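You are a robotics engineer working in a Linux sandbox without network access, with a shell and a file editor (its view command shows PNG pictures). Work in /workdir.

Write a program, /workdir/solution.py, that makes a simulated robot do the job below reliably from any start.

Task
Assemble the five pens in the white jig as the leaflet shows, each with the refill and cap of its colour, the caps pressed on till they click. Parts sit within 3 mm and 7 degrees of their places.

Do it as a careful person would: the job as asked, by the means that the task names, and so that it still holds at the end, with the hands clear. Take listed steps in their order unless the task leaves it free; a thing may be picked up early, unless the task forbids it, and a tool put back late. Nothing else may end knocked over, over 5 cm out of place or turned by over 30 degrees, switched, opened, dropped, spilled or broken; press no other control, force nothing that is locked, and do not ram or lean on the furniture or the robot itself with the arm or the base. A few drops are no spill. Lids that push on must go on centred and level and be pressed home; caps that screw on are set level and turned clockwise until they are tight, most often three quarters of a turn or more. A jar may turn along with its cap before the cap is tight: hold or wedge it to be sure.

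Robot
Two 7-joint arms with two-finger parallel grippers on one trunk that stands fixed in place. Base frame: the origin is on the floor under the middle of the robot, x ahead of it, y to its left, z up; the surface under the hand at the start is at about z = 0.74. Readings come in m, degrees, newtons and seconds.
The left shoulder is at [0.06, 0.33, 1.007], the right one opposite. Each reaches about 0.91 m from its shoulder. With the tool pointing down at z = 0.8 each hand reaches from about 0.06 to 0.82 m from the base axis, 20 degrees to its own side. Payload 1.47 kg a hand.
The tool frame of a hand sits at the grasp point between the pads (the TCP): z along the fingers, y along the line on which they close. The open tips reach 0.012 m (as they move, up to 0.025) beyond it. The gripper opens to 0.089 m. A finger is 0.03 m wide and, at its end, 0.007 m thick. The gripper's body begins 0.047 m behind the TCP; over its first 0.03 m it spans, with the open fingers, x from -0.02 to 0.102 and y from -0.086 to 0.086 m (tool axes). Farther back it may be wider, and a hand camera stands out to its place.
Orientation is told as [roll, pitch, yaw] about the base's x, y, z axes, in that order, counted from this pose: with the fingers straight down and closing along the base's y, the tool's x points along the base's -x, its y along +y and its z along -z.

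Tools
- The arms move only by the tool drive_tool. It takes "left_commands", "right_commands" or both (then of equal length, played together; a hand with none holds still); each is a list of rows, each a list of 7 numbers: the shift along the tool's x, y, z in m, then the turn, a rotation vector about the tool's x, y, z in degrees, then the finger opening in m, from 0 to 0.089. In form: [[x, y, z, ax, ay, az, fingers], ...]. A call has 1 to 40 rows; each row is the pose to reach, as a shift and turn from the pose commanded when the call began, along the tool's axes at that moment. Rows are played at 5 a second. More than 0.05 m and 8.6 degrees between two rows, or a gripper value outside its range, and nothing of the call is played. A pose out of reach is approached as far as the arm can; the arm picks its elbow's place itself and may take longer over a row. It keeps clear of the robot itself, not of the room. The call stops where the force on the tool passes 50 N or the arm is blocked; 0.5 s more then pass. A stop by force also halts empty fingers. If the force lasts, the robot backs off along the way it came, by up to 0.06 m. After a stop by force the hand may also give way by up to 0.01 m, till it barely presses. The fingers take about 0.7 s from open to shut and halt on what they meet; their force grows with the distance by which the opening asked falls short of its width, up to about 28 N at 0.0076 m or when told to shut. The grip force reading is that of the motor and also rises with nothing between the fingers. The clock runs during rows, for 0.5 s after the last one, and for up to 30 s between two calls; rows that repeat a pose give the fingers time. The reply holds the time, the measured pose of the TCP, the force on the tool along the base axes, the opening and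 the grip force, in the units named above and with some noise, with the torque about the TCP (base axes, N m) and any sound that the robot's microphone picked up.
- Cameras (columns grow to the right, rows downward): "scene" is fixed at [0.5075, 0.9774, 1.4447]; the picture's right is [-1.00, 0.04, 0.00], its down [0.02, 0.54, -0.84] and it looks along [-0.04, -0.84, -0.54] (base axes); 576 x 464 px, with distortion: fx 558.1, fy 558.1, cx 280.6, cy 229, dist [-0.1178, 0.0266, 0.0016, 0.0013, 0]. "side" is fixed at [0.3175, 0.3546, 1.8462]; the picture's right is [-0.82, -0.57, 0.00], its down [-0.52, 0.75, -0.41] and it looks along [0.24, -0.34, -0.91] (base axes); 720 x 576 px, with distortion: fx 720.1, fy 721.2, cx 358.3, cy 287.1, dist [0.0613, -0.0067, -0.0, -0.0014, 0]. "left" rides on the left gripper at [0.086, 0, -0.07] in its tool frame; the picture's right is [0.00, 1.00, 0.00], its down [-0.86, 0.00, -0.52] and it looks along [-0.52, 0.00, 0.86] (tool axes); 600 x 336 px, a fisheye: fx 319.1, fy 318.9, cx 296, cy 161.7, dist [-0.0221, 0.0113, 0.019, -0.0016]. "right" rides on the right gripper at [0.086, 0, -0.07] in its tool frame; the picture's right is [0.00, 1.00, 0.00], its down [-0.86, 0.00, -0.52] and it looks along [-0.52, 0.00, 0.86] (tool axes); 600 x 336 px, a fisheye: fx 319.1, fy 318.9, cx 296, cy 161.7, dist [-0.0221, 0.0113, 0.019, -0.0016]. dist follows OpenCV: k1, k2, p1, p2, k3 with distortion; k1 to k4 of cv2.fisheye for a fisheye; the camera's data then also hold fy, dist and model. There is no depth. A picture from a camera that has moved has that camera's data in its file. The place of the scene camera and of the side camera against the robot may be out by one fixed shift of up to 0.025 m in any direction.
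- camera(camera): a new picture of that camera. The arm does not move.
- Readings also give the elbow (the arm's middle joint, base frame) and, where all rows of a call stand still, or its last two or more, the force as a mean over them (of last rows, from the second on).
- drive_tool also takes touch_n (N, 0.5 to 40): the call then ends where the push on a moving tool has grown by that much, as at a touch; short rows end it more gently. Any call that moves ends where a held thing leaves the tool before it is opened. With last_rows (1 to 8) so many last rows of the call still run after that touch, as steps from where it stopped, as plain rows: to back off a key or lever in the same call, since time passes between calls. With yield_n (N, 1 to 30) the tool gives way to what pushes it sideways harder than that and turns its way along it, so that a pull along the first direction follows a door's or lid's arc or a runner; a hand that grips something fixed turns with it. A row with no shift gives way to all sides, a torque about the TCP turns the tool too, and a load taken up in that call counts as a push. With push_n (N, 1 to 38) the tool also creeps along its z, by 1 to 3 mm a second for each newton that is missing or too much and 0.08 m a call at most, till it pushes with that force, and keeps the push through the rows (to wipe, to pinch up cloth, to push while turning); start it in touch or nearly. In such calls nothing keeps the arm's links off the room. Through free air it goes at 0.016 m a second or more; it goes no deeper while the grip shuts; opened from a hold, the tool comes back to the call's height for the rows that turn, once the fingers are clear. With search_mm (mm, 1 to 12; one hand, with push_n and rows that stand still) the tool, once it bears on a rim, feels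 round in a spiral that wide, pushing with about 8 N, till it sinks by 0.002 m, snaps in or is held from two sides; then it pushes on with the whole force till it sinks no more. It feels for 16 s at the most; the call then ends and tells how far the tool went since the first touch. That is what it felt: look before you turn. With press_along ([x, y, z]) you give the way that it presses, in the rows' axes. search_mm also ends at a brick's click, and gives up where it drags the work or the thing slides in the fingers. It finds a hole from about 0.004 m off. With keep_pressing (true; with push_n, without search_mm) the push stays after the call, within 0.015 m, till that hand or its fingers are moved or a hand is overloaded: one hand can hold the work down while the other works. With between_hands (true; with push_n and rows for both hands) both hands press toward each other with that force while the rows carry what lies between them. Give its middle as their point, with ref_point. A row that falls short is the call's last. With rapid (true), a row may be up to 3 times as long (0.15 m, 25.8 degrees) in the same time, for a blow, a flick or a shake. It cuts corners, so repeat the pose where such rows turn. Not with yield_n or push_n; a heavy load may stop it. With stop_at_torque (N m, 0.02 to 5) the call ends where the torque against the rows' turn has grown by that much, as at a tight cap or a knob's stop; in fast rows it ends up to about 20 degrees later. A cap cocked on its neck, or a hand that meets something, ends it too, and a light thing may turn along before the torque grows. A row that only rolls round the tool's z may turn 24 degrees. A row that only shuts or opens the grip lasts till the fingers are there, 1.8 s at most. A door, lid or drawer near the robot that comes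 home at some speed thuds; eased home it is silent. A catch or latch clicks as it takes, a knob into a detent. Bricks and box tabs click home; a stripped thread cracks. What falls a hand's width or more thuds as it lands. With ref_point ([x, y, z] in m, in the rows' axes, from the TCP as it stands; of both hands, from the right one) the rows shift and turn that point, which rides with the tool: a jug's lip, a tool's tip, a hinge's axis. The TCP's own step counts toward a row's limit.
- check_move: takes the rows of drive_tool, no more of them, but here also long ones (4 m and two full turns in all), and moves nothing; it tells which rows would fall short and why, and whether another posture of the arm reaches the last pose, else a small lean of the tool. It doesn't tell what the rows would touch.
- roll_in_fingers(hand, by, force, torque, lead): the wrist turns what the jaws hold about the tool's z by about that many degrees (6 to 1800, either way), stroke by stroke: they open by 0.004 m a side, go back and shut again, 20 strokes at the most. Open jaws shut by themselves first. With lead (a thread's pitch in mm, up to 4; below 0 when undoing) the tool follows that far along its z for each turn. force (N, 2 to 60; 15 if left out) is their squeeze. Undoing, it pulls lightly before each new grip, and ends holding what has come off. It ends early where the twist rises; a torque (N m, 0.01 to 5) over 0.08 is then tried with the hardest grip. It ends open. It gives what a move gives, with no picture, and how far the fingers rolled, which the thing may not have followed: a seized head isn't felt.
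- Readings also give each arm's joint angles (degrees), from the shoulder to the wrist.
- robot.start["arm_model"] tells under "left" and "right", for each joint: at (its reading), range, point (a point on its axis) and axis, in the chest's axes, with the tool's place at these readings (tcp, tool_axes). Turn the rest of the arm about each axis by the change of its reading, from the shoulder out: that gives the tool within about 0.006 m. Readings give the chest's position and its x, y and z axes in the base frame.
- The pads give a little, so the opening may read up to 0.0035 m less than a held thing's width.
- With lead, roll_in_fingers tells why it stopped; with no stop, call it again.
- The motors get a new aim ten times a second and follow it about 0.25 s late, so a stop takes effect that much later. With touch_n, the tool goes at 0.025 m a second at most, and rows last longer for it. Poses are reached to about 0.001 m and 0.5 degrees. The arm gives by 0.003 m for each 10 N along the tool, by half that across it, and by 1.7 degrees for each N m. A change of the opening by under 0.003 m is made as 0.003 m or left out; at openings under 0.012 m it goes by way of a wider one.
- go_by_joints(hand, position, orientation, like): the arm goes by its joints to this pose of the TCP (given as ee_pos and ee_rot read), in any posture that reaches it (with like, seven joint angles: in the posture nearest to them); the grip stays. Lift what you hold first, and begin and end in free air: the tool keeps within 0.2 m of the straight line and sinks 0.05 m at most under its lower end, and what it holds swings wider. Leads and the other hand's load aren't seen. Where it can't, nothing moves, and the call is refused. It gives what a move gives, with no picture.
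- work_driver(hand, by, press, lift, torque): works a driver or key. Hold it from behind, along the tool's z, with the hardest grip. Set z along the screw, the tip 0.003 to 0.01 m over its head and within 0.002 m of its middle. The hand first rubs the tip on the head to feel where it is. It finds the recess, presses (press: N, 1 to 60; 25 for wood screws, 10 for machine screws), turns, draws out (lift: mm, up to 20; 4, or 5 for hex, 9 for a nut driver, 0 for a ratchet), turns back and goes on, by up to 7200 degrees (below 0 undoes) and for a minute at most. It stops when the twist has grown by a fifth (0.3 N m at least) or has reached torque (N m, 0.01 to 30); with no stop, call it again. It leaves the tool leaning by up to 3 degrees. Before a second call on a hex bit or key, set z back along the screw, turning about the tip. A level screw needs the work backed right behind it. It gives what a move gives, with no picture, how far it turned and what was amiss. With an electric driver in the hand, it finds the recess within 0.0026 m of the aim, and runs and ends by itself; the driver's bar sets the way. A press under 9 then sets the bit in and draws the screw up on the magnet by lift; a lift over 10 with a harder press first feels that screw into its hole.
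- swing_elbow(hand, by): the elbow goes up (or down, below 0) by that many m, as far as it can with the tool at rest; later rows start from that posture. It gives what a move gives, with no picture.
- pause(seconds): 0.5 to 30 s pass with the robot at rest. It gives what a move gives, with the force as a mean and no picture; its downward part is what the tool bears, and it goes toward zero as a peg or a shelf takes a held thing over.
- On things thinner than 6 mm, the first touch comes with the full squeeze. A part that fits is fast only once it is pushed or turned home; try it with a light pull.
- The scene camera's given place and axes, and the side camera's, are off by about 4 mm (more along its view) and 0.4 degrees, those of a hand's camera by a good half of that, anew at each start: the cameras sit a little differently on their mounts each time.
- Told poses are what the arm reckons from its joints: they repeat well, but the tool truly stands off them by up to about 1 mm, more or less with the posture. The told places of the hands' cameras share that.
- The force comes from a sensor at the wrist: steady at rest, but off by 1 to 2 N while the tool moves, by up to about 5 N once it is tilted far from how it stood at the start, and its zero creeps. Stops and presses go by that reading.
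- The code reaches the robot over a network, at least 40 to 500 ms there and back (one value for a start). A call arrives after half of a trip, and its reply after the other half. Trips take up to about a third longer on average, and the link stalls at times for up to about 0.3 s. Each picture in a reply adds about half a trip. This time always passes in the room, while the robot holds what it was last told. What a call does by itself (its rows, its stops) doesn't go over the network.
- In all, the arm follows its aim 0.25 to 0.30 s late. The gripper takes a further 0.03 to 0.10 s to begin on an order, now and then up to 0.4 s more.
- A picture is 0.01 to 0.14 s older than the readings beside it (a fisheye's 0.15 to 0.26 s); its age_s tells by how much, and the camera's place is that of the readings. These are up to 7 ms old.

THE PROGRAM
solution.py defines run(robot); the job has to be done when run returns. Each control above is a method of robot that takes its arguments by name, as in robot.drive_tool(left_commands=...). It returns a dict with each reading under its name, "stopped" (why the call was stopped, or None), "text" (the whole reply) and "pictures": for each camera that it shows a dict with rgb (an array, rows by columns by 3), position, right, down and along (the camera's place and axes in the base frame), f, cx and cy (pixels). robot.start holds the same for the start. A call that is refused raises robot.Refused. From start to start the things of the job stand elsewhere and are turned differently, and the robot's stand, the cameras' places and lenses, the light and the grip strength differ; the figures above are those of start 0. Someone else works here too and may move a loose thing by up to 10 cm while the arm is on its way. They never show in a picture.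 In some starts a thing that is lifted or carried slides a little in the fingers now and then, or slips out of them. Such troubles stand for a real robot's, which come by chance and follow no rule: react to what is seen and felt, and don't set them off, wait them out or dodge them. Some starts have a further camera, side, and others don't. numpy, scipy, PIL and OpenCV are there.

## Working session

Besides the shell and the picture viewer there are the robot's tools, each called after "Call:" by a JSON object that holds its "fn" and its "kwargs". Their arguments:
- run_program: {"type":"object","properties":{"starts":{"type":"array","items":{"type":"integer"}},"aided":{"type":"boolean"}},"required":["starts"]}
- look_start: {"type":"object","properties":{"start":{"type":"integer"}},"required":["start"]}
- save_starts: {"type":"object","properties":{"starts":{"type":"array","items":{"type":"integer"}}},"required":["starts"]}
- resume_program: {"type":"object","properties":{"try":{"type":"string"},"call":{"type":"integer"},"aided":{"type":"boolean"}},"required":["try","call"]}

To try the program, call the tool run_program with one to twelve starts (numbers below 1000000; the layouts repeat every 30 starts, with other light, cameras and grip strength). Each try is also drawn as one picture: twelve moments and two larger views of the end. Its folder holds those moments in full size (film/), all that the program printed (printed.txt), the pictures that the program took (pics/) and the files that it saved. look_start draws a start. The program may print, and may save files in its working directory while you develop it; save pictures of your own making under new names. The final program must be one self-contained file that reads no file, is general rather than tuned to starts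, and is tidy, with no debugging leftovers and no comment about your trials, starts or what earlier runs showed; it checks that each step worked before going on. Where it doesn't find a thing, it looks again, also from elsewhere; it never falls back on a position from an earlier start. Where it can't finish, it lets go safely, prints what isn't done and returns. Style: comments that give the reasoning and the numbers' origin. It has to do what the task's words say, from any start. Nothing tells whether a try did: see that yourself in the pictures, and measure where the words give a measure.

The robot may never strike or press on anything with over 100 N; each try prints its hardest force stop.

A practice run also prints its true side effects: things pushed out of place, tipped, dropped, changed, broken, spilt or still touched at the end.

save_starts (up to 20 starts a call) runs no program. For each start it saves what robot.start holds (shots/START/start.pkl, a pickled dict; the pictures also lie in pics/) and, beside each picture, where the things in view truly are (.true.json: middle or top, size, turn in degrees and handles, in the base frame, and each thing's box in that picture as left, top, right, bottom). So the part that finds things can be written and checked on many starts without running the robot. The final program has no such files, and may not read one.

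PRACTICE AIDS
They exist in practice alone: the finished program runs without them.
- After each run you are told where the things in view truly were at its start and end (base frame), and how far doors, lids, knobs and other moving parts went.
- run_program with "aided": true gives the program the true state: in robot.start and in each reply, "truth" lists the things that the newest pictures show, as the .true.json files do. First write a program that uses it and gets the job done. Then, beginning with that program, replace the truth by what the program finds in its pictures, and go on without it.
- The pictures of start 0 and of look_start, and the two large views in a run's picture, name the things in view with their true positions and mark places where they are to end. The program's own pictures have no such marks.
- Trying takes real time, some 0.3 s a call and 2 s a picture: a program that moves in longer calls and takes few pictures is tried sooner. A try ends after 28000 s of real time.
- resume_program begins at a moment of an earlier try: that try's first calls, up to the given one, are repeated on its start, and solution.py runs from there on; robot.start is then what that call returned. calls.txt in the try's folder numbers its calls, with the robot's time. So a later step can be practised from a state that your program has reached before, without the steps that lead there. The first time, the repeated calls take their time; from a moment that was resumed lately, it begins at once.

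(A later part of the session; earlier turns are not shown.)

View /workdir/tmp/a.png

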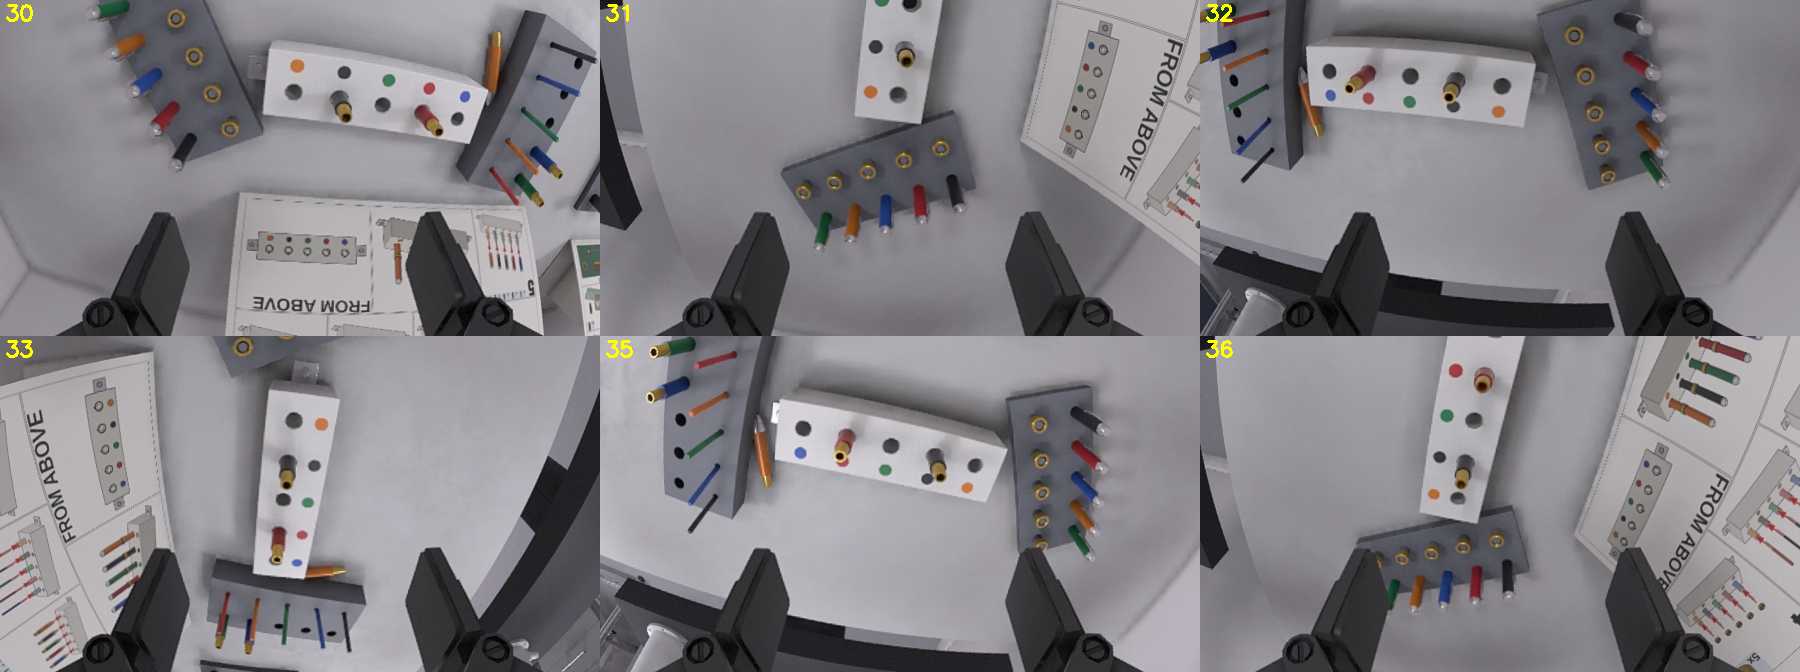

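```bash
cd /workdir; ls; wc -l src/*; cat build.sh exp.sh; cat src/a_head.py src/b_vision.py
```

```text
build.sh
cam0.py
dv.py
ed.py
exp
exp.sh
geo1.py
geo2.py
geo3.py
ik.py
lg.py
lib0.py
ov.py
pics
raw.py
reach.py
runs
shots
slides.py
solution.py
src
src_v1
src_v2a
src_v2b
start0
stops.py
sv.py
t18.py
t18b.py
t19.py
t20.py
t21.py
tmp
up.py
   168 src/a_head.py
   233 src/b_vision.py
   310 src/c_things.py
   142 src/d_stray.py
   255 src/e_hand.py
   259 src/f_cell.py
   208 src/g_plan.py
   306 src/h_work.py
    99 src/z_dev.py
  1980 total
#!/bin/bash
cd /workdir
if [ "$1" = final ]; then cat src/[a-y]_*.py > solution.py; else cat src/[a-z]_*.py > solution.py; fi
python3 -c "import ast;ast.parse(open('solution.py').read())" && wc -l solution.py
#!/bin/bash
cd /workdir; cat src/[a-z]_*.py exp/$1.py > solution.py; python3 -c "import ast;ast.parse(open('solution.py').read())"
"""Assemble five pens in the white jig: barrels, refills, centre rings, caps.

Everything is found with the two hand cameras. Each camera is first calibrated
on the jig; after that the known shapes of the kit are fitted to the edges in
its pictures. A part is taken from its rack, looked at in the fingers, lowered
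into its place by touch and looked at again. One that slips out of the fingers
is searched for and picked up where it lies. Lengths are in m and angles in
degrees, in the base frame unless said otherwise.
"""
import copy
import functools
import itertools
from collections import namedtuple

import cv2
import numpy as np
from scipy.optimize import least_squares, linear_sum_assignment
from scipy.spatial.transform import Rotation

MM = 0.001
AHEAD, LEFT, UP = np.eye(3)

# ---------------------------------------------------------------- the kit
# Sizes are those of the kit, measured by triangulation and by touch.
TABLE = 0.740
PENS = 5
PITCH = 40 * MM                     # between neighbours, in the jig and in both racks
JIG_TOP = TABLE + 50 * MM
NECK_TOP = TABLE + 92 * MM          # of a barrel in the jig
REFILL_TOP = TABLE + 122 * MM       # of a refill in its barrel
PIVOT = TABLE + 22 * MM             # a pen rocks in its hole about this height, by up to 2 degrees
HOLE_RADIUS, DOT_RADIUS = 7.5 * MM, 6 * MM
DOT_OFFSET = 23.5 * MM              # from each hole to its colour dot
RACK_SIZE = (210 * MM, 100 * MM)

# A part is a stack of cylinders. Places on it count from its foot, which is its lower end in the pen.
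Section = namedtuple("Section", "low high radius paint")
Kind = namedtuple("Kind", [
    "name", "length", "width", "sections",
    "stored", "side",               # in the rack: the height of the foot, the row's place across the rack
    "seated",                       # the height of the foot in the finished pen
    "entry",                        # the height of what it has to pass first on its way down
    "freed", "caught",              # the foot is lowered to the first height; from the second on it is safely in
    "tips",                         # where the fingertips end when it is taken standing
    "station",                      # where they touch the table when it is taken lying
])


def sections(*rows):
    return tuple(Section(low * MM, high * MM, radius * MM, paint) for low, high, radius, paint in rows)


# The barrel drops its last few mm by itself, which leaves it free of side load.
BARREL = Kind("barrel", 86 * MM, 14 * MM,
              sections((18, 70, 6.8, "own"), (70, 85.7, 5.1, "brass"), (0, 18, 3, "chrome")),
              stored=TABLE + 6 * MM, side=26 * MM, seated=TABLE + 6 * MM, entry=JIG_TOP,
              freed=TABLE + 12 * MM, caught=TABLE + 30 * MM, tips=48 * MM, station=64 * MM)
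# The barrel's bore narrows 28 mm below the neck. A refill that is pushed there
# may wedge, while a free one slides by; so it is let go above that step.
REFILL = Kind("refill", 98 * MM, 5.5 * MM, sections((11, 96.5, 2.7, "own"), (0, 11, 1.2, "chrome")),
              stored=TABLE + 6 * MM, side=-26 * MM, seated=TABLE + 24 * MM, entry=NECK_TOP,
              freed=NECK_TOP - 22 * MM, caught=NECK_TOP - 12 * MM, tips=72 * MM, station=55 * MM)
RING = Kind("ring", 8 * MM, 17 * MM, sections((0.5, 8, 8.2, "brass")),
            stored=TABLE + 24 * MM, side=26 * MM, seated=TABLE + 76 * MM, entry=REFILL_TOP,
            freed=TABLE + 74 * MM, caught=TABLE + 82 * MM, tips=-6.5 * MM, station=4 * MM)
CAP = Kind("cap", 61 * MM, 14 * MM, sections((0, 54, 6.8, "own"), (54, 61, 5.5, "chrome")),
           stored=TABLE + 14 * MM, side=-26 * MM, seated=TABLE + 84 * MM, entry=REFILL_TOP,
           freed=TABLE + 82 * MM, caught=TABLE + 89 * MM, tips=22 * MM, station=24 * MM)
KINDS = (BARREL, REFILL, RING, CAP)     # in the leaflet's order

# A tint is the direction in RGB along which a surface stands out from grey surroundings.
DARK = -np.ones(3) / 3
BRASS = np.array([0.606, 0.170, -0.776])


class Trouble(Exception):
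    """A step did not work out."""


# ---------------------------------------------------------------- geometry
def unit(vector):
    return vector / np.linalg.norm(vector, axis=-1, keepdims=True)


def level(point, height):
    return np.array([point[0], point[1], height])


def heading(vector):
    return np.degrees(np.arctan2(vector[1], vector[0]))


def wrap(angle):
    return (angle + 180) % 360 - 180


def turn(yaw):
    """The rotation about the vertical by this angle."""
    cos, sin = np.cos(np.radians(yaw)), np.sin(np.radians(yaw))
    return np.array([[cos, -sin, 0.0], [sin, cos, 0.0], [0.0, 0.0, 1.0]])


def across(axis):
    """Two directions at right angles to an axis, or to each of several."""
    first = unit(np.cross(axis, [0.01, 0.003, 1]))
    return first, np.cross(axis, first)


def tool_axes(roll, pitch, yaw):
    """The tool's axes, as columns, for an orientation as the robot tells it."""
    return Rotation.from_euler("xyz", [roll, pitch, yaw], degrees=True).as_matrix() @ np.diag([-1.0, 1, -1])


class Pose(namedtuple("Pose", "position pitch yaw")):
    """A pose of the tool in which the fingers close on a level line. The yaw counts whole turns too."""

    @property
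    def axes(self):
        return tool_axes(0, self.pitch, self.yaw)

    def at(self, position):
        return self._replace(position=position)

    def at_height(self, height):
        return self.at(level(self.position, height))


def crossing(start, change, low, high):
    """From which share to which share of its way a ray lies between two bounds."""
    return np.sort([(low - start) / (change + 1e-12), (high - start) / (change + 1e-12)], axis=0)


SHORT_OF = 0.995                    # sight lines end just short of a point, so that its own surface spares it


class Cylinder(namedtuple("Cylinder", "foot axis low high radius")):
    def distance(self, points):
        along = (points - self.foot) @ self.axis
        aside = np.linalg.norm(points - self.foot - along[:, None] * self.axis, axis=1)
        return np.max([aside - self.radius, self.low - along, along - self.high], axis=0)

    def hides(self, eye, points):
        ray = points - eye
        start, rise = (eye - self.foot) @ self.axis, ray @ self.axis
        first, last = np.clip(crossing(start, rise, self.low, self.high), 0, SHORT_OF)
        origin, flat = eye - self.foot - start * self.axis, ray - rise[:, None] * self.axis
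        nearest = np.clip(-(flat @ origin) / ((flat ** 2).sum(axis=1) + 1e-12), first, last)
        return (first < last) & (np.linalg.norm(origin + nearest[:, None] * flat, axis=1) < self.radius + 0.5 * MM)


class Block(namedtuple("Block", "middle yaw size")):
    """An upright box, given by the middle of its top."""

    def distance(self, points):
        local = (points - self.middle) @ turn(self.yaw)
        return np.maximum((np.abs(local[:, :2]) - np.array(self.size) / 2).max(axis=1), local[:, 2])

    def hides(self, eye, points):
        half = np.array(self.size) / 2
        first, last = crossing((eye - self.middle) @ turn(self.yaw), (points - eye) @ turn(self.yaw),
                               np.append(-half, -1), np.append(half, 0))
        return np.maximum(first.max(axis=1), 0) < np.minimum(last.min(axis=1), SHORT_OF)


def solids_of(things):
    return {key: solid for thing in things for key, solid in thing.solids().items()}


# ---------------------------------------------------------------- pictures and edges
FINGERTIP = 24.8 * MM               # beyond the TCP, at the small openings used here
PAD = 15 * MM                       # half the width of a finger
WIDE = 0.089                        # the full opening
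SEEN = 0.45                         # a thing is there if this share of its outline is found

# A finger as boxes in the tool frame, in mm: half width in x, y from the pad's face, z.
FINGER_BOXES = ((15.5, (0, 8), (-15, 25.5)), (11, (0, 15), (-20, 17.5)),
                (17, (1, 22), (-50, -13)), (15, (10, 55), (-70, -28)))

# An outline is a line of points on the edge of a convex thing whose middle is `inside`.
Outline = namedtuple("Outline", "view points inside tint solid")


def ramp(value, none, full):
    return np.clip((value - none) / (full - none), 0, 1)


def chroma(colour):
    """A colour without its brightness; near 0 for black and grey."""
    grey = colour.mean(axis=-1, keepdims=True)
    return (colour - grey) / (grey + 25)


class View:
    """A picture of a hand's fisheye camera, with the hand's pose at that time."""

    def __init__(self, picture, hand):
        self.raw = cv2.GaussianBlur(picture["rgb"].astype(np.float32), (0, 0), 0.8)
        self.gain = hand.gain
        self.position, self.axes, self.opening = hand.position, hand.axes, hand.opening
        self.focal = np.array([picture["f"], picture.get("fy", picture["f"])])
        self.centre = np.array([picture["cx"], picture["cy"]])
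        self.dist = np.asarray(picture["dist"], float)
        left, _, right = np.linalg.svd([picture["right"], picture["down"], picture["along"]])
        self.told = picture["position"] + hand.offset, left @ right
        self.place(hand.mount)
        self.free = self.finger_mask()

    def place(self, mount):
        """Correct the told camera pose by a shift and a rotation vector in its own axes."""
        eye, frame = self.told
        self.eye = eye + mount[:3] @ frame
        self.frame = Rotation.from_rotvec(mount[3:], degrees=True).as_matrix().T @ frame

    def mounted(self, mount):
        other = copy.copy(self)
        other.place(mount)
        return other

    def project(self, points):
        local = (points - self.eye) @ self.frame.T
        radius = np.hypot(local[..., 0], local[..., 1]) + 1e-12
        angle = np.arctan2(radius, local[..., 2])
        square, k = np.minimum(angle, 1.3) ** 2, self.dist
        angle = angle * (1 + square * (k[0] + square * (k[1] + square * (k[2] + square * k[3]))))
        return local[..., :2] * (angle / radius)[..., None] * self.focal + self.centre

    def finger_mask(self):
        """1 where the picture shows neither the fingers nor its own border."""
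        mask = np.zeros(self.raw.shape[:2], np.uint8)
        mask[2:-2, 2:-2] = 1
        for side, (half, across, along) in itertools.product((-1, 1), FINGER_BOXES):
            corners = np.array(list(itertools.product((-half, half), across, along))) * MM
            corners[:, 1] = side * (corners[:, 1] + self.opening / 2)
            corners[:, 2] -= 12 * MM * (self.opening / WIDE) ** 3      # open fingers draw back
            pixels = self.project(self.position + corners @ self.axes.T)
            cv2.fillConvexPoly(mask, cv2.convexHull(np.round(pixels).astype(np.int32)), 0)
        return mask

    @staticmethod
    def lookup(image, pixels, method=cv2.INTER_LINEAR):
        count = pixels.size // 2    # OpenCV wants them as a picture of moderate width
        grid = np.zeros((count // 256 + 1, 256, 2), np.float32)
        grid.reshape(-1, 2)[:count] = pixels.reshape(-1, 2)
        values = cv2.remap(image, grid, None, method).reshape(-1, *image.shape[2:])
        return values[:count].reshape(pixels.shape[:-1] + image.shape[2:])

    def colours(self, pixels):
        return self.lookup(self.raw, pixels) * self.gain

    def shows(self, pixels):
        return self.lookup(self.free, pixels, cv2.INTER_NEAREST) > 0

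    def sees(self, points, things):
        """Which points lie in the picture with none of the things in front."""
        seen = self.shows(self.project(points))
        for solid in solids_of(things).values():
            seen[seen] = ~solid.hides(self.eye, points[seen])
        return seen

    def likeness(self, tint):
        """For each pixel, from 0 to 1, how much it looks like a matt surface of this tint."""
        colours = self.raw * self.gain
        grey, colour = colours.mean(axis=2), chroma(colours)
        if tint is DARK:            # black is under half as bright as whatever it lies on
            ground = cv2.morphologyEx(grey, cv2.MORPH_CLOSE, np.ones((35, 35)))
            like = ramp(grey / (ground + 1), 0.6, 0.45) * ramp(np.linalg.norm(colour, axis=2), 0.3, 0.2)
        else:
            # Grey stays under a strength of 0.04; green falls to 0.1 in the shade or seen at a glance.
            # The nearest hues, brass and orange, lie 18 degrees apart. Blur ends at half the strength nearby.
            strength = colour @ tint
            hue = np.degrees(np.arctan2(np.linalg.norm(np.cross(colour, tint), axis=2) - 0.02, strength))
            nearby = cv2.dilate(np.maximum(strength, 0.05), np.ones((5, 5)))
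            like = ramp(strength, 0.05, 0.11) * ramp(hue, 13, 7) * ramp(strength / nearby, 0.25, 0.45)
        return np.float32(like * self.free)

    def plan(self, height, middle, half, step):
        """The picture as a map of a level plane: its points, colours and where they are seen."""
        ticks = np.arange(-half, half, step)
        x, y = np.meshgrid(middle[0] + ticks, middle[1] + ticks, indexing="ij")
        points = np.stack([x, y, np.full_like(x, height)], -1)
        pixels = self.project(points)
        return points, self.colours(pixels), self.shows(pixels)


class Edges:
    """The points of some outlines that no thing hides, with their outward normals in the pictures."""

    def __init__(self, outlines, things=()):
        self.views = list({id(line.view): line.view for line in outlines}.values())
        counts = [len(line.points) for line in outlines]
        groups = np.repeat([self.views.index(line.view) for line in outlines], counts)
        points = np.vstack([line.points for line in outlines])
        normals, self.keep = [], []
        for line in outlines:
            pixels = line.view.project(line.points)
            along = np.gradient(pixels, axis=0)
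            normal = along[:, ::-1] * [1, -1] / (np.linalg.norm(along, axis=1)[:, None] + 1e-9)
            normal *= np.sign(np.mean(np.sum(normal * (pixels - line.view.project(line.inside)), axis=1)))
            normals.append(normal)
            self.keep.extend(line.view.shows(pixels + 2.5 * normal) & line.view.shows(pixels - 2.5 * normal))
        self.keep = np.array(self.keep)
        for key, solid in solids_of(things).items():
            foreign = np.repeat([line.solid != key for line in outlines], counts)
            for index, view in enumerate(self.views):
                rows = foreign & self.keep & (groups == index)
                self.keep[rows] = ~solid.hides(view.eye, points[rows])
        self.groups, self.normals = groups[self.keep], np.vstack(normals)[self.keep]
        self.tints = np.repeat([line.tint for line in outlines], counts, axis=0)[self.keep]
        self.pixels = self.locate(outlines)

    def locate(self, outlines):
        return np.vstack([line.view.project(line.points) for line in outlines])[self.keep]

    def fall(self, pixels):
        """How much each point's tint falls off across the outline, at places (points, tries, 2)."""
        result = np.zeros(pixels.shape[:2])
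        for index, view in enumerate(self.views):
            rows = self.groups == index
            if rows.any():
                inner, outer = (pixels[rows] + side * 1.25 * self.normals[rows, None] for side in (-1, 1))
                change = np.einsum("ntc,nc->nt", view.colours(inner) - view.colours(outer), self.tints[rows])
                result[rows] = change * (view.shows(inner) & view.shows(outer))
        return result

    def measure(self, reach):
        """The way to the strongest edge along each normal, in pixels, and its weight."""
        steps = np.arange(-reach - 1, reach + 1.01, 0.25)
        fall = self.fall(self.pixels[:, None] + steps[:, None] * self.normals[:, None])
        best = fall.argmax(axis=1)
        strength = fall.max(axis=1)
        peak = np.maximum(fall - 0.7 * strength[:, None], 1e-9) * (np.abs(steps - steps[best, None]) <= 2)
        offset = peak @ steps / peak.sum(axis=1)
        # Grain makes falls of up to about 4 grey levels; 15 is a clear edge.
        return offset, ramp(strength, 4, 15) * (np.abs(steps[best]) <= reach)

    def support(self):
        """The share of the points that have an edge within 1.2 pixels."""
        if len(self.pixels) < 8:
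            return 0.0
        offset, weight = self.measure(2.0)
        return float(np.mean(np.minimum(2 * weight, 1) * (np.abs(offset) < 1.2)))


def fit(trace, spread, search=True):
    """Find the values, about 0 +- spread, at which a model lies on the pictures' edges.

    A random search that narrows down on the sum of the edges' strengths finds
    the right edges; robust least squares on their distances then refines it.
    trace(values) gives the model's outlines and the things that may hide them.
    Returns the values and the share of the outlines that was found.
    """
    spread = np.asarray(spread, float)
    random = np.random.default_rng(0)

    def linearise(at):
        edges = Edges(*trace(at * spread))
        slopes = [(edges.locate(trace((at + 0.01 * step) * spread)[0]) - edges.pixels) / 0.01
                  for step in np.eye(len(at))]
        return edges, np.stack(slopes, axis=-1)

    at = np.zeros(len(spread))
    for width in (1.0, 0.4, 0.15) if search else ():
        edges, slopes = linearise(at)
        if len(edges.pixels) < 8:
            return at * spread, 0.0
        tries = np.vstack([0 * at, width * random.normal(size=(1500, len(at)))])
        fall = edges.fall(edges.pixels[:, None] + np.einsum("npk,tk->ntp", slopes, tries))
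        score = np.tanh(fall / 15).mean(axis=0) - 0.01 * ((at + tries) ** 2).sum(axis=1)
        at = at + tries[score.argmax()]
    for reach in (3.0, 2.0, 2.0):
        edges, slopes = linearise(at)
        if len(edges.pixels) < 8:
            return at * spread, 0.0
        offset, weight = edges.measure(reach)
        across = np.einsum("np,npk->nk", edges.normals, slopes)
        step = np.zeros(len(at))
        for _ in range(6):
            trust = weight / (1 + ((offset - across @ step) / (0.3 * reach)) ** 2)
            step = np.linalg.solve((across.T * trust) @ across + np.eye(len(at)), (across.T * trust) @ offset - at)
        at = at + step
    return at * spread, Edges(*trace(at * spread)).support()


def sweep(points, response, inside, outside, yaws, count):
    """The best few (x, y, yaw) for a pattern of spots on a map: high response inside, low outside."""
    step = points[1, 0, 0] - points[0, 0, 0]
    half = int(np.linalg.norm(np.vstack([inside, outside]), axis=1).max() / step) + 1
    scores = []
    for yaw in yaws:
        kernel = np.zeros((2 * half + 1, 2 * half + 1), np.float32)
        for spots, weight in ((inside, 1 / len(inside)), (outside, -1 / len(outside))):
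            cells = np.round(spots @ turn(yaw)[:2, :2].T / step).astype(int) + half
            np.add.at(kernel, tuple(cells.T), weight)
        scores.append(cv2.filter2D(response.astype(np.float32), -1, kernel, borderType=cv2.BORDER_CONSTANT))
    best, turns = np.max(scores, axis=0), np.argmax(scores, axis=0)
    for _ in range(count):
        cell = np.unravel_index(best.argmax(), best.shape)
        yield points[cell][0], points[cell][1], yaws[turns[cell]]
        best[np.linalg.norm(points - points[cell], axis=-1) < 0.03] = -np.inf
```

```bash
cd /workdir; cat src/g_plan.py
```

```text
# ---------------------------------------------------------------- how to take hold
GAP = 10 * MM                       # the fingers open this much wider than a part
HOVER = 25 * MM                     # a part is carried this far above what it has to pass
OPEN_TABLE = -0.16                  # from the jig's holes, about halfway to the table's edge
SLANT = 45                          # the most that the tool may lean before its camera or wrist comes too low


class Hold(namedtuple("Hold", "foot axis station")):
    """How a part lies in the fingers: its foot and axis in the tool frame, and where on it the pads are."""

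    @property
    def lean(self):
        """How far the tool has to lean outward for the part to be upright."""
        return np.degrees(np.arctan2(-self.axis[0], -self.axis[2]))

    def carrying(self, foot, yaw):
        """The tool's pose that holds the part upright with its foot at this place."""
        pose = Pose(foot, -self.lean, yaw)
        return pose.at(foot - pose.axes @ self.foot)

    def taking(self, part, yaw):
        """The tool's pose that gets this hold on the part where it is."""
        ahead, _, up = UP if part.upright else part.axis @ turn(yaw)
        pose = Pose(part.foot, wrap(np.degrees(np.arctan2(ahead, up)) - self.lean), yaw)
        return pose.at(part.at(self.station) - pose.axes @ (self.foot + self.station * self.axis))


def end_hold(kind, lean, tips, aside=0.0):
    """From its top end: the part so far aside of the middle of the pads, which reach down to tips."""
    axis = tool_axes(0, -lean, 0).T @ UP
    station = (max(tips, 0) + min(kind.length, tips + 2 * PAD)) / 2
    # The corner of the pad on the camera's side is the hand's lowest point.
    depth = (station - tips + np.array([PAD - aside, 0, FINGERTIP]) @ axis) / axis[2]
    return Hold(np.array([aside, 0, depth]) - station * axis, axis, station)


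def cross_hold(kind, lean, station):
    """From its side: the lowest corners of the pads just reach the table that the part lies on."""
    axis = tool_axes(0, -lean, 0).T @ UP
    below = np.sign(lean) * np.cross(LEFT, axis)
    corner = np.array([PAD * np.sign(below[0].round(3)), 0, FINGERTIP])
    return Hold(corner - (kind.width / 2 + 0.5 * MM) * below - station * axis, axis, station)


def grips(part):
    """The ways to hold a part as (price, hold, gap). Prices weigh against strain and crowding."""
    kind = part.kind
    holds = [(0.4 * lean, end_hold(kind, lean, kind.tips)) for lean in range(0, STEEP, 4)]
    if part.state != LOOSE:
        return [(price, hold, GAP) for price, hold in holds]
    # On bare ground, or in a crowd, the fingertips cannot go so far down. Beside
    # a wall, or in a leaning tool, only a corner of the pads gets at the part.
    shallow, corner = max(kind.length - 12 * MM, MM), PAD - 5 * MM
    holds += [(5, end_hold(kind, 0, shallow)), (8, end_hold(kind, 0, shallow, -corner))]
    holds += [(8 + 0.4 * lean, end_hold(kind, lean, shallow, corner)) for lean in range(0, STEEP, 4)]
    if not part.upright:
        holds.append((10, cross_hold(kind, SLANT, kind.station)))
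        # With any other hold the part cannot be stood upright, and has to be laid down anew first.
        low, high = kind.sections[0][:2]
        stations = np.linspace(low, high, 7)[1:-1]
        for side, tilt, station in itertools.product((1, -1), range(-SLANT, SLANT + 1, 15), stations):
            price = 30 + 0.1 * abs(tilt) + 0.15 * abs(station - kind.length / 2) / MM
            if side * (90 + tilt) != SLANT:
                holds.append((price, cross_hold(kind, side * (90 + tilt), station)))
    return sorted([(price + extra, hold, gap) for price, hold in holds for extra, gap in ((0, GAP), (6, GAP / 2))],
                  key=lambda grip: grip[0])


def easiest(hand, poses, lift, opening, solids):
    """The pose with the least strain for the arm and the most room for the hand, as (cost, pose)."""
    best = np.inf, None
    for strain, pose in sorted(((hand.strain(pose, lift), pose) for pose in poses), key=lambda pair: pair[0]):
        if strain >= best[0]:
            break
        # Fingertips may just touch what a part lies on. Otherwise 4 mm of room are safe, and 8 welcome.
        gaps = room(pose.at(pose.position + 3 * MM * UP), opening, solids) / MM
        if gaps.min() > 1.5 and lowest(pose) > TABLE - 2 * MM and abs(pose.pitch) < SLANT + 5:
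            cost = strain + np.sum(8 * np.maximum(4 - gaps, 0) + 0.5 * np.maximum(8 - gaps, 0))
            best = min(best, (cost, pose), key=lambda pair: pair[0])
    return best


Plan = namedtuple("Plan", "cost hand hold gap take put")     # take, put: yaws; put is None for laying down
Stroke = namedtuple("Stroke", "hand first last sink")        # sink: how far it goes on below the first touch
ASIDE = np.array([0, 6, -6, 11, -11, 14, -14]) * MM          # beside a wall only a finger's edge gets at a part
ALL_ROUND = np.arange(-420, 100, 5)
TURNS = np.array([-720, -360, 0])


class Planner(Cell):
    """Chooses hands, holds and yaws."""

    def skyline(self):
        """The height at which a part's foot is carried."""
        return HOVER + max([JIG_TOP] + [thing.top[2] for thing in self.things() if isinstance(thing, Part)])

    def yaws(self, part):
        """The choices of yaw as (price, yaws for taking, yaws for setting)."""
        if part.kind is CAP and part.state == STORED:
            # The clip points along the rack, and has to point away from the dot. Both yaws
            # are thus off by the same angle; past 25 degrees the clip would meet a pad.
            return [(0.1 * abs(off), part.rack.yaw + off + TURNS, self.jig.yaw + off + TURNS)
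                    for off in sorted(range(-25, 26, 5), key=abs)]
        if part.state == SET:       # a cap that is turned with its pen, by a quarter turn at the most
            stroke = np.clip(wrap(self.jig.yaw - part.clip), -90, 90)
            return [(20 * max(abs(np.sin(np.radians(yaw - part.clip))) - 0.4, 0), [yaw], [yaw + stroke])
                    for yaw in ALL_ROUND]
        return [(0, ALL_ROUND if part.upright else heading(part.axis) + np.arange(-540, 181, 180), ALL_ROUND)]

    def plan(self, part):
        """The best way to take the part from where it is, and to set it if that hold allows."""
        kind, seat, high = part.kind, self.seat(part), self.skyline()
        at_part, at_seat = self.obstacles(part.middle, part), self.obstacles(seat, part)
        freed = level(seat, min(kind.freed, kind.entry))
        random = np.random.default_rng(part.misses)
        best = Plan(np.inf, *[None] * 5)
        for (price, hold, gap), hand, (extra, takes, puts) in itertools.product(
                grips(part), self.hands, self.yaws(part)):
            # Each rack has its hand. After a miss, chance brings other holds into play.
            own = self.racks[hand] is part.rack if part.state == STORED else not hand.parked
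            cost = price + extra + (0 if own else 20 if part.state == STORED else 3) + 5 * part.misses * random.random()
            if cost >= best.cost:
                continue
            trouble, take = easiest(hand, [hold.taking(part, yaw) for yaw in takes], high - part.foot[2],
                                    kind.width + gap, at_part)
            cost, put = cost + trouble, None
            if cost < best.cost and -1 < hold.lean < SLANT + 1:
                trouble, put = easiest(hand, [hold.carrying(freed, yaw) for yaw in puts], high - freed[2],
                                       kind.width + GAP, at_seat)
                cost += trouble
            if cost < best.cost:
                best = Plan(cost, hand, hold, gap, take.yaw, put and put.yaw)
        return best

    def outward(self, part, solids, ways):
        """Level shifts along these headings that bring a fallen part nearer to free table, the best first."""
        line, open_table = part.at(np.linspace(0, part.kind.length, 12)), self.jig.at(OPEN_TABLE, 0, TABLE)

        def gaps(shift):
            return np.min([solid.distance(line + shift) for solid in solids], axis=0)

        def worth(shift):
            """50 mm from all else a part is free."""
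            return (np.minimum(gaps(shift), 50 * MM).mean() - 0.03 * np.linalg.norm(shift)
                    - 0.1 * np.linalg.norm(part.middle + shift - open_table))

        # The part may graze what it touches already, but must not be driven into anything.
        shifts, tight, present = [], min(gaps(0 * UP).min(), part.kind.width / 2) - MM, worth(0 * UP)
        for way in ways:
            steps = np.outer(np.cumsum(np.arange(4, 20)) * MM, turn(way)[:, 0])
            shifts += itertools.takewhile(lambda shift: gaps(shift).min() > tight, steps)
        return sorted((shift for shift in shifts if worth(shift) > present + MM), key=worth, reverse=True)

    def stroke(self, tips, crossing, shift, sink, solids):
        """A free way for the shut fingertips from this point by this shift, with their width along crossing."""
        ways = [(hand, Pose(tips + FINGERTIP * UP, 0, yaw))
                for hand in self.hands for yaw in heading(crossing) + np.arange(-540, 181, 180)]
        for hand, first in sorted(ways, key=lambda way: way[0].strain(way[1], HOVER) + 3 * way[0].parked):
            path = between(first, [first.at(first.position + shift)], 10 * MM)
            if all(easiest(hand, [pose], HOVER, 0, solids)[1] for pose in [first, *path[::-1]]):
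                return Stroke(hand, first, path[-1], sink)
        return None

    def pushing(self, part):
        """How to push a fallen part along with the back of a finger."""
        solids = self.obstacles(part.middle, part)
        walls = {round(heading(part.axis)), *(solid.yaw for solid in solids if isinstance(solid, Block))}
        # It keeps its course only if pushed within 25 degrees of lengthwise or crosswise.
        ways = [wall + quarter for wall in walls for quarter in range(0, 360, 90)
                if not 0.42 < abs(part.axis @ turn(wall + quarter)[:, 0]) < 0.9]
        for shift, aside in itertools.product(self.outward(part, solids, ways), ASIDE):
            ahead, left, _ = turn(heading(shift)).T
            along = part.axis @ ahead
            aim = part.foot if part.upright or along > 0.5 else part.top if along < -0.5 else part.middle
            tips = aim + aside * left - part.bulge * UP
            while room(Pose(tips + (FINGERTIP + 3 * MM) * UP, 0, heading(left)), 0, part.solids().values()).min() < MM:
                tips = tips - MM * ahead
            stroke = self.stroke(tips - 2 * MM * ahead, left, shift + 3 * MM * ahead, -MM, solids)
            if stroke:
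                return stroke
        return None

    def rolling(self, part):
        """How to roll a fallen part along under the fingertips, which press on it with about 3 N."""
        solids, kind, side = self.obstacles(part.middle, part), part.kind, across(part.axis)[0]
        stations = [kind.length] if part.upright else kind.length * np.array([0.5, 0.35, 0.65, 0.2, 0.8])
        starts = [(aside, part.at(station) + part.bulge * UP + aside * side) for aside in ASIDE for station in stations]
        starts = [(aside, tips) for aside, tips in starts if self.stroke(tips, side, 0 * UP, 0, solids)]
        ways = heading(side) + np.arange(0, 360, 10)
        for shift, (aside, tips) in itertools.product(self.outward(part, solids, ways), starts):
            roll = shift @ side     # what rolls goes half as far as the fingertips, and falls back under them
            if abs(aside + roll) < max(PAD - 3 * MM, abs(aside) + 0.1 * MM):
                stroke = self.stroke(tips, side, shift + roll * side, 2.5 * MM, solids)
                if stroke:
                    return stroke
        return None

    def over(self, hand, point):
        """The easiest pose with the middle between the fingertips at this point."""
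        for lean in range(0, STEEP, 4):
            poses = [Pose(point, -lean, yaw) for yaw in ALL_ROUND]
            poses = [pose.at(point - FINGERTIP * pose.axes[:, 2]) for pose in poses]
            cost, pose = easiest(hand, poses, HOVER, 0, self.obstacles(point))
            if cost < 10:
                return pose
        raise Trouble(f"the {hand.name} hand cannot get over {point.round(3)}")
```

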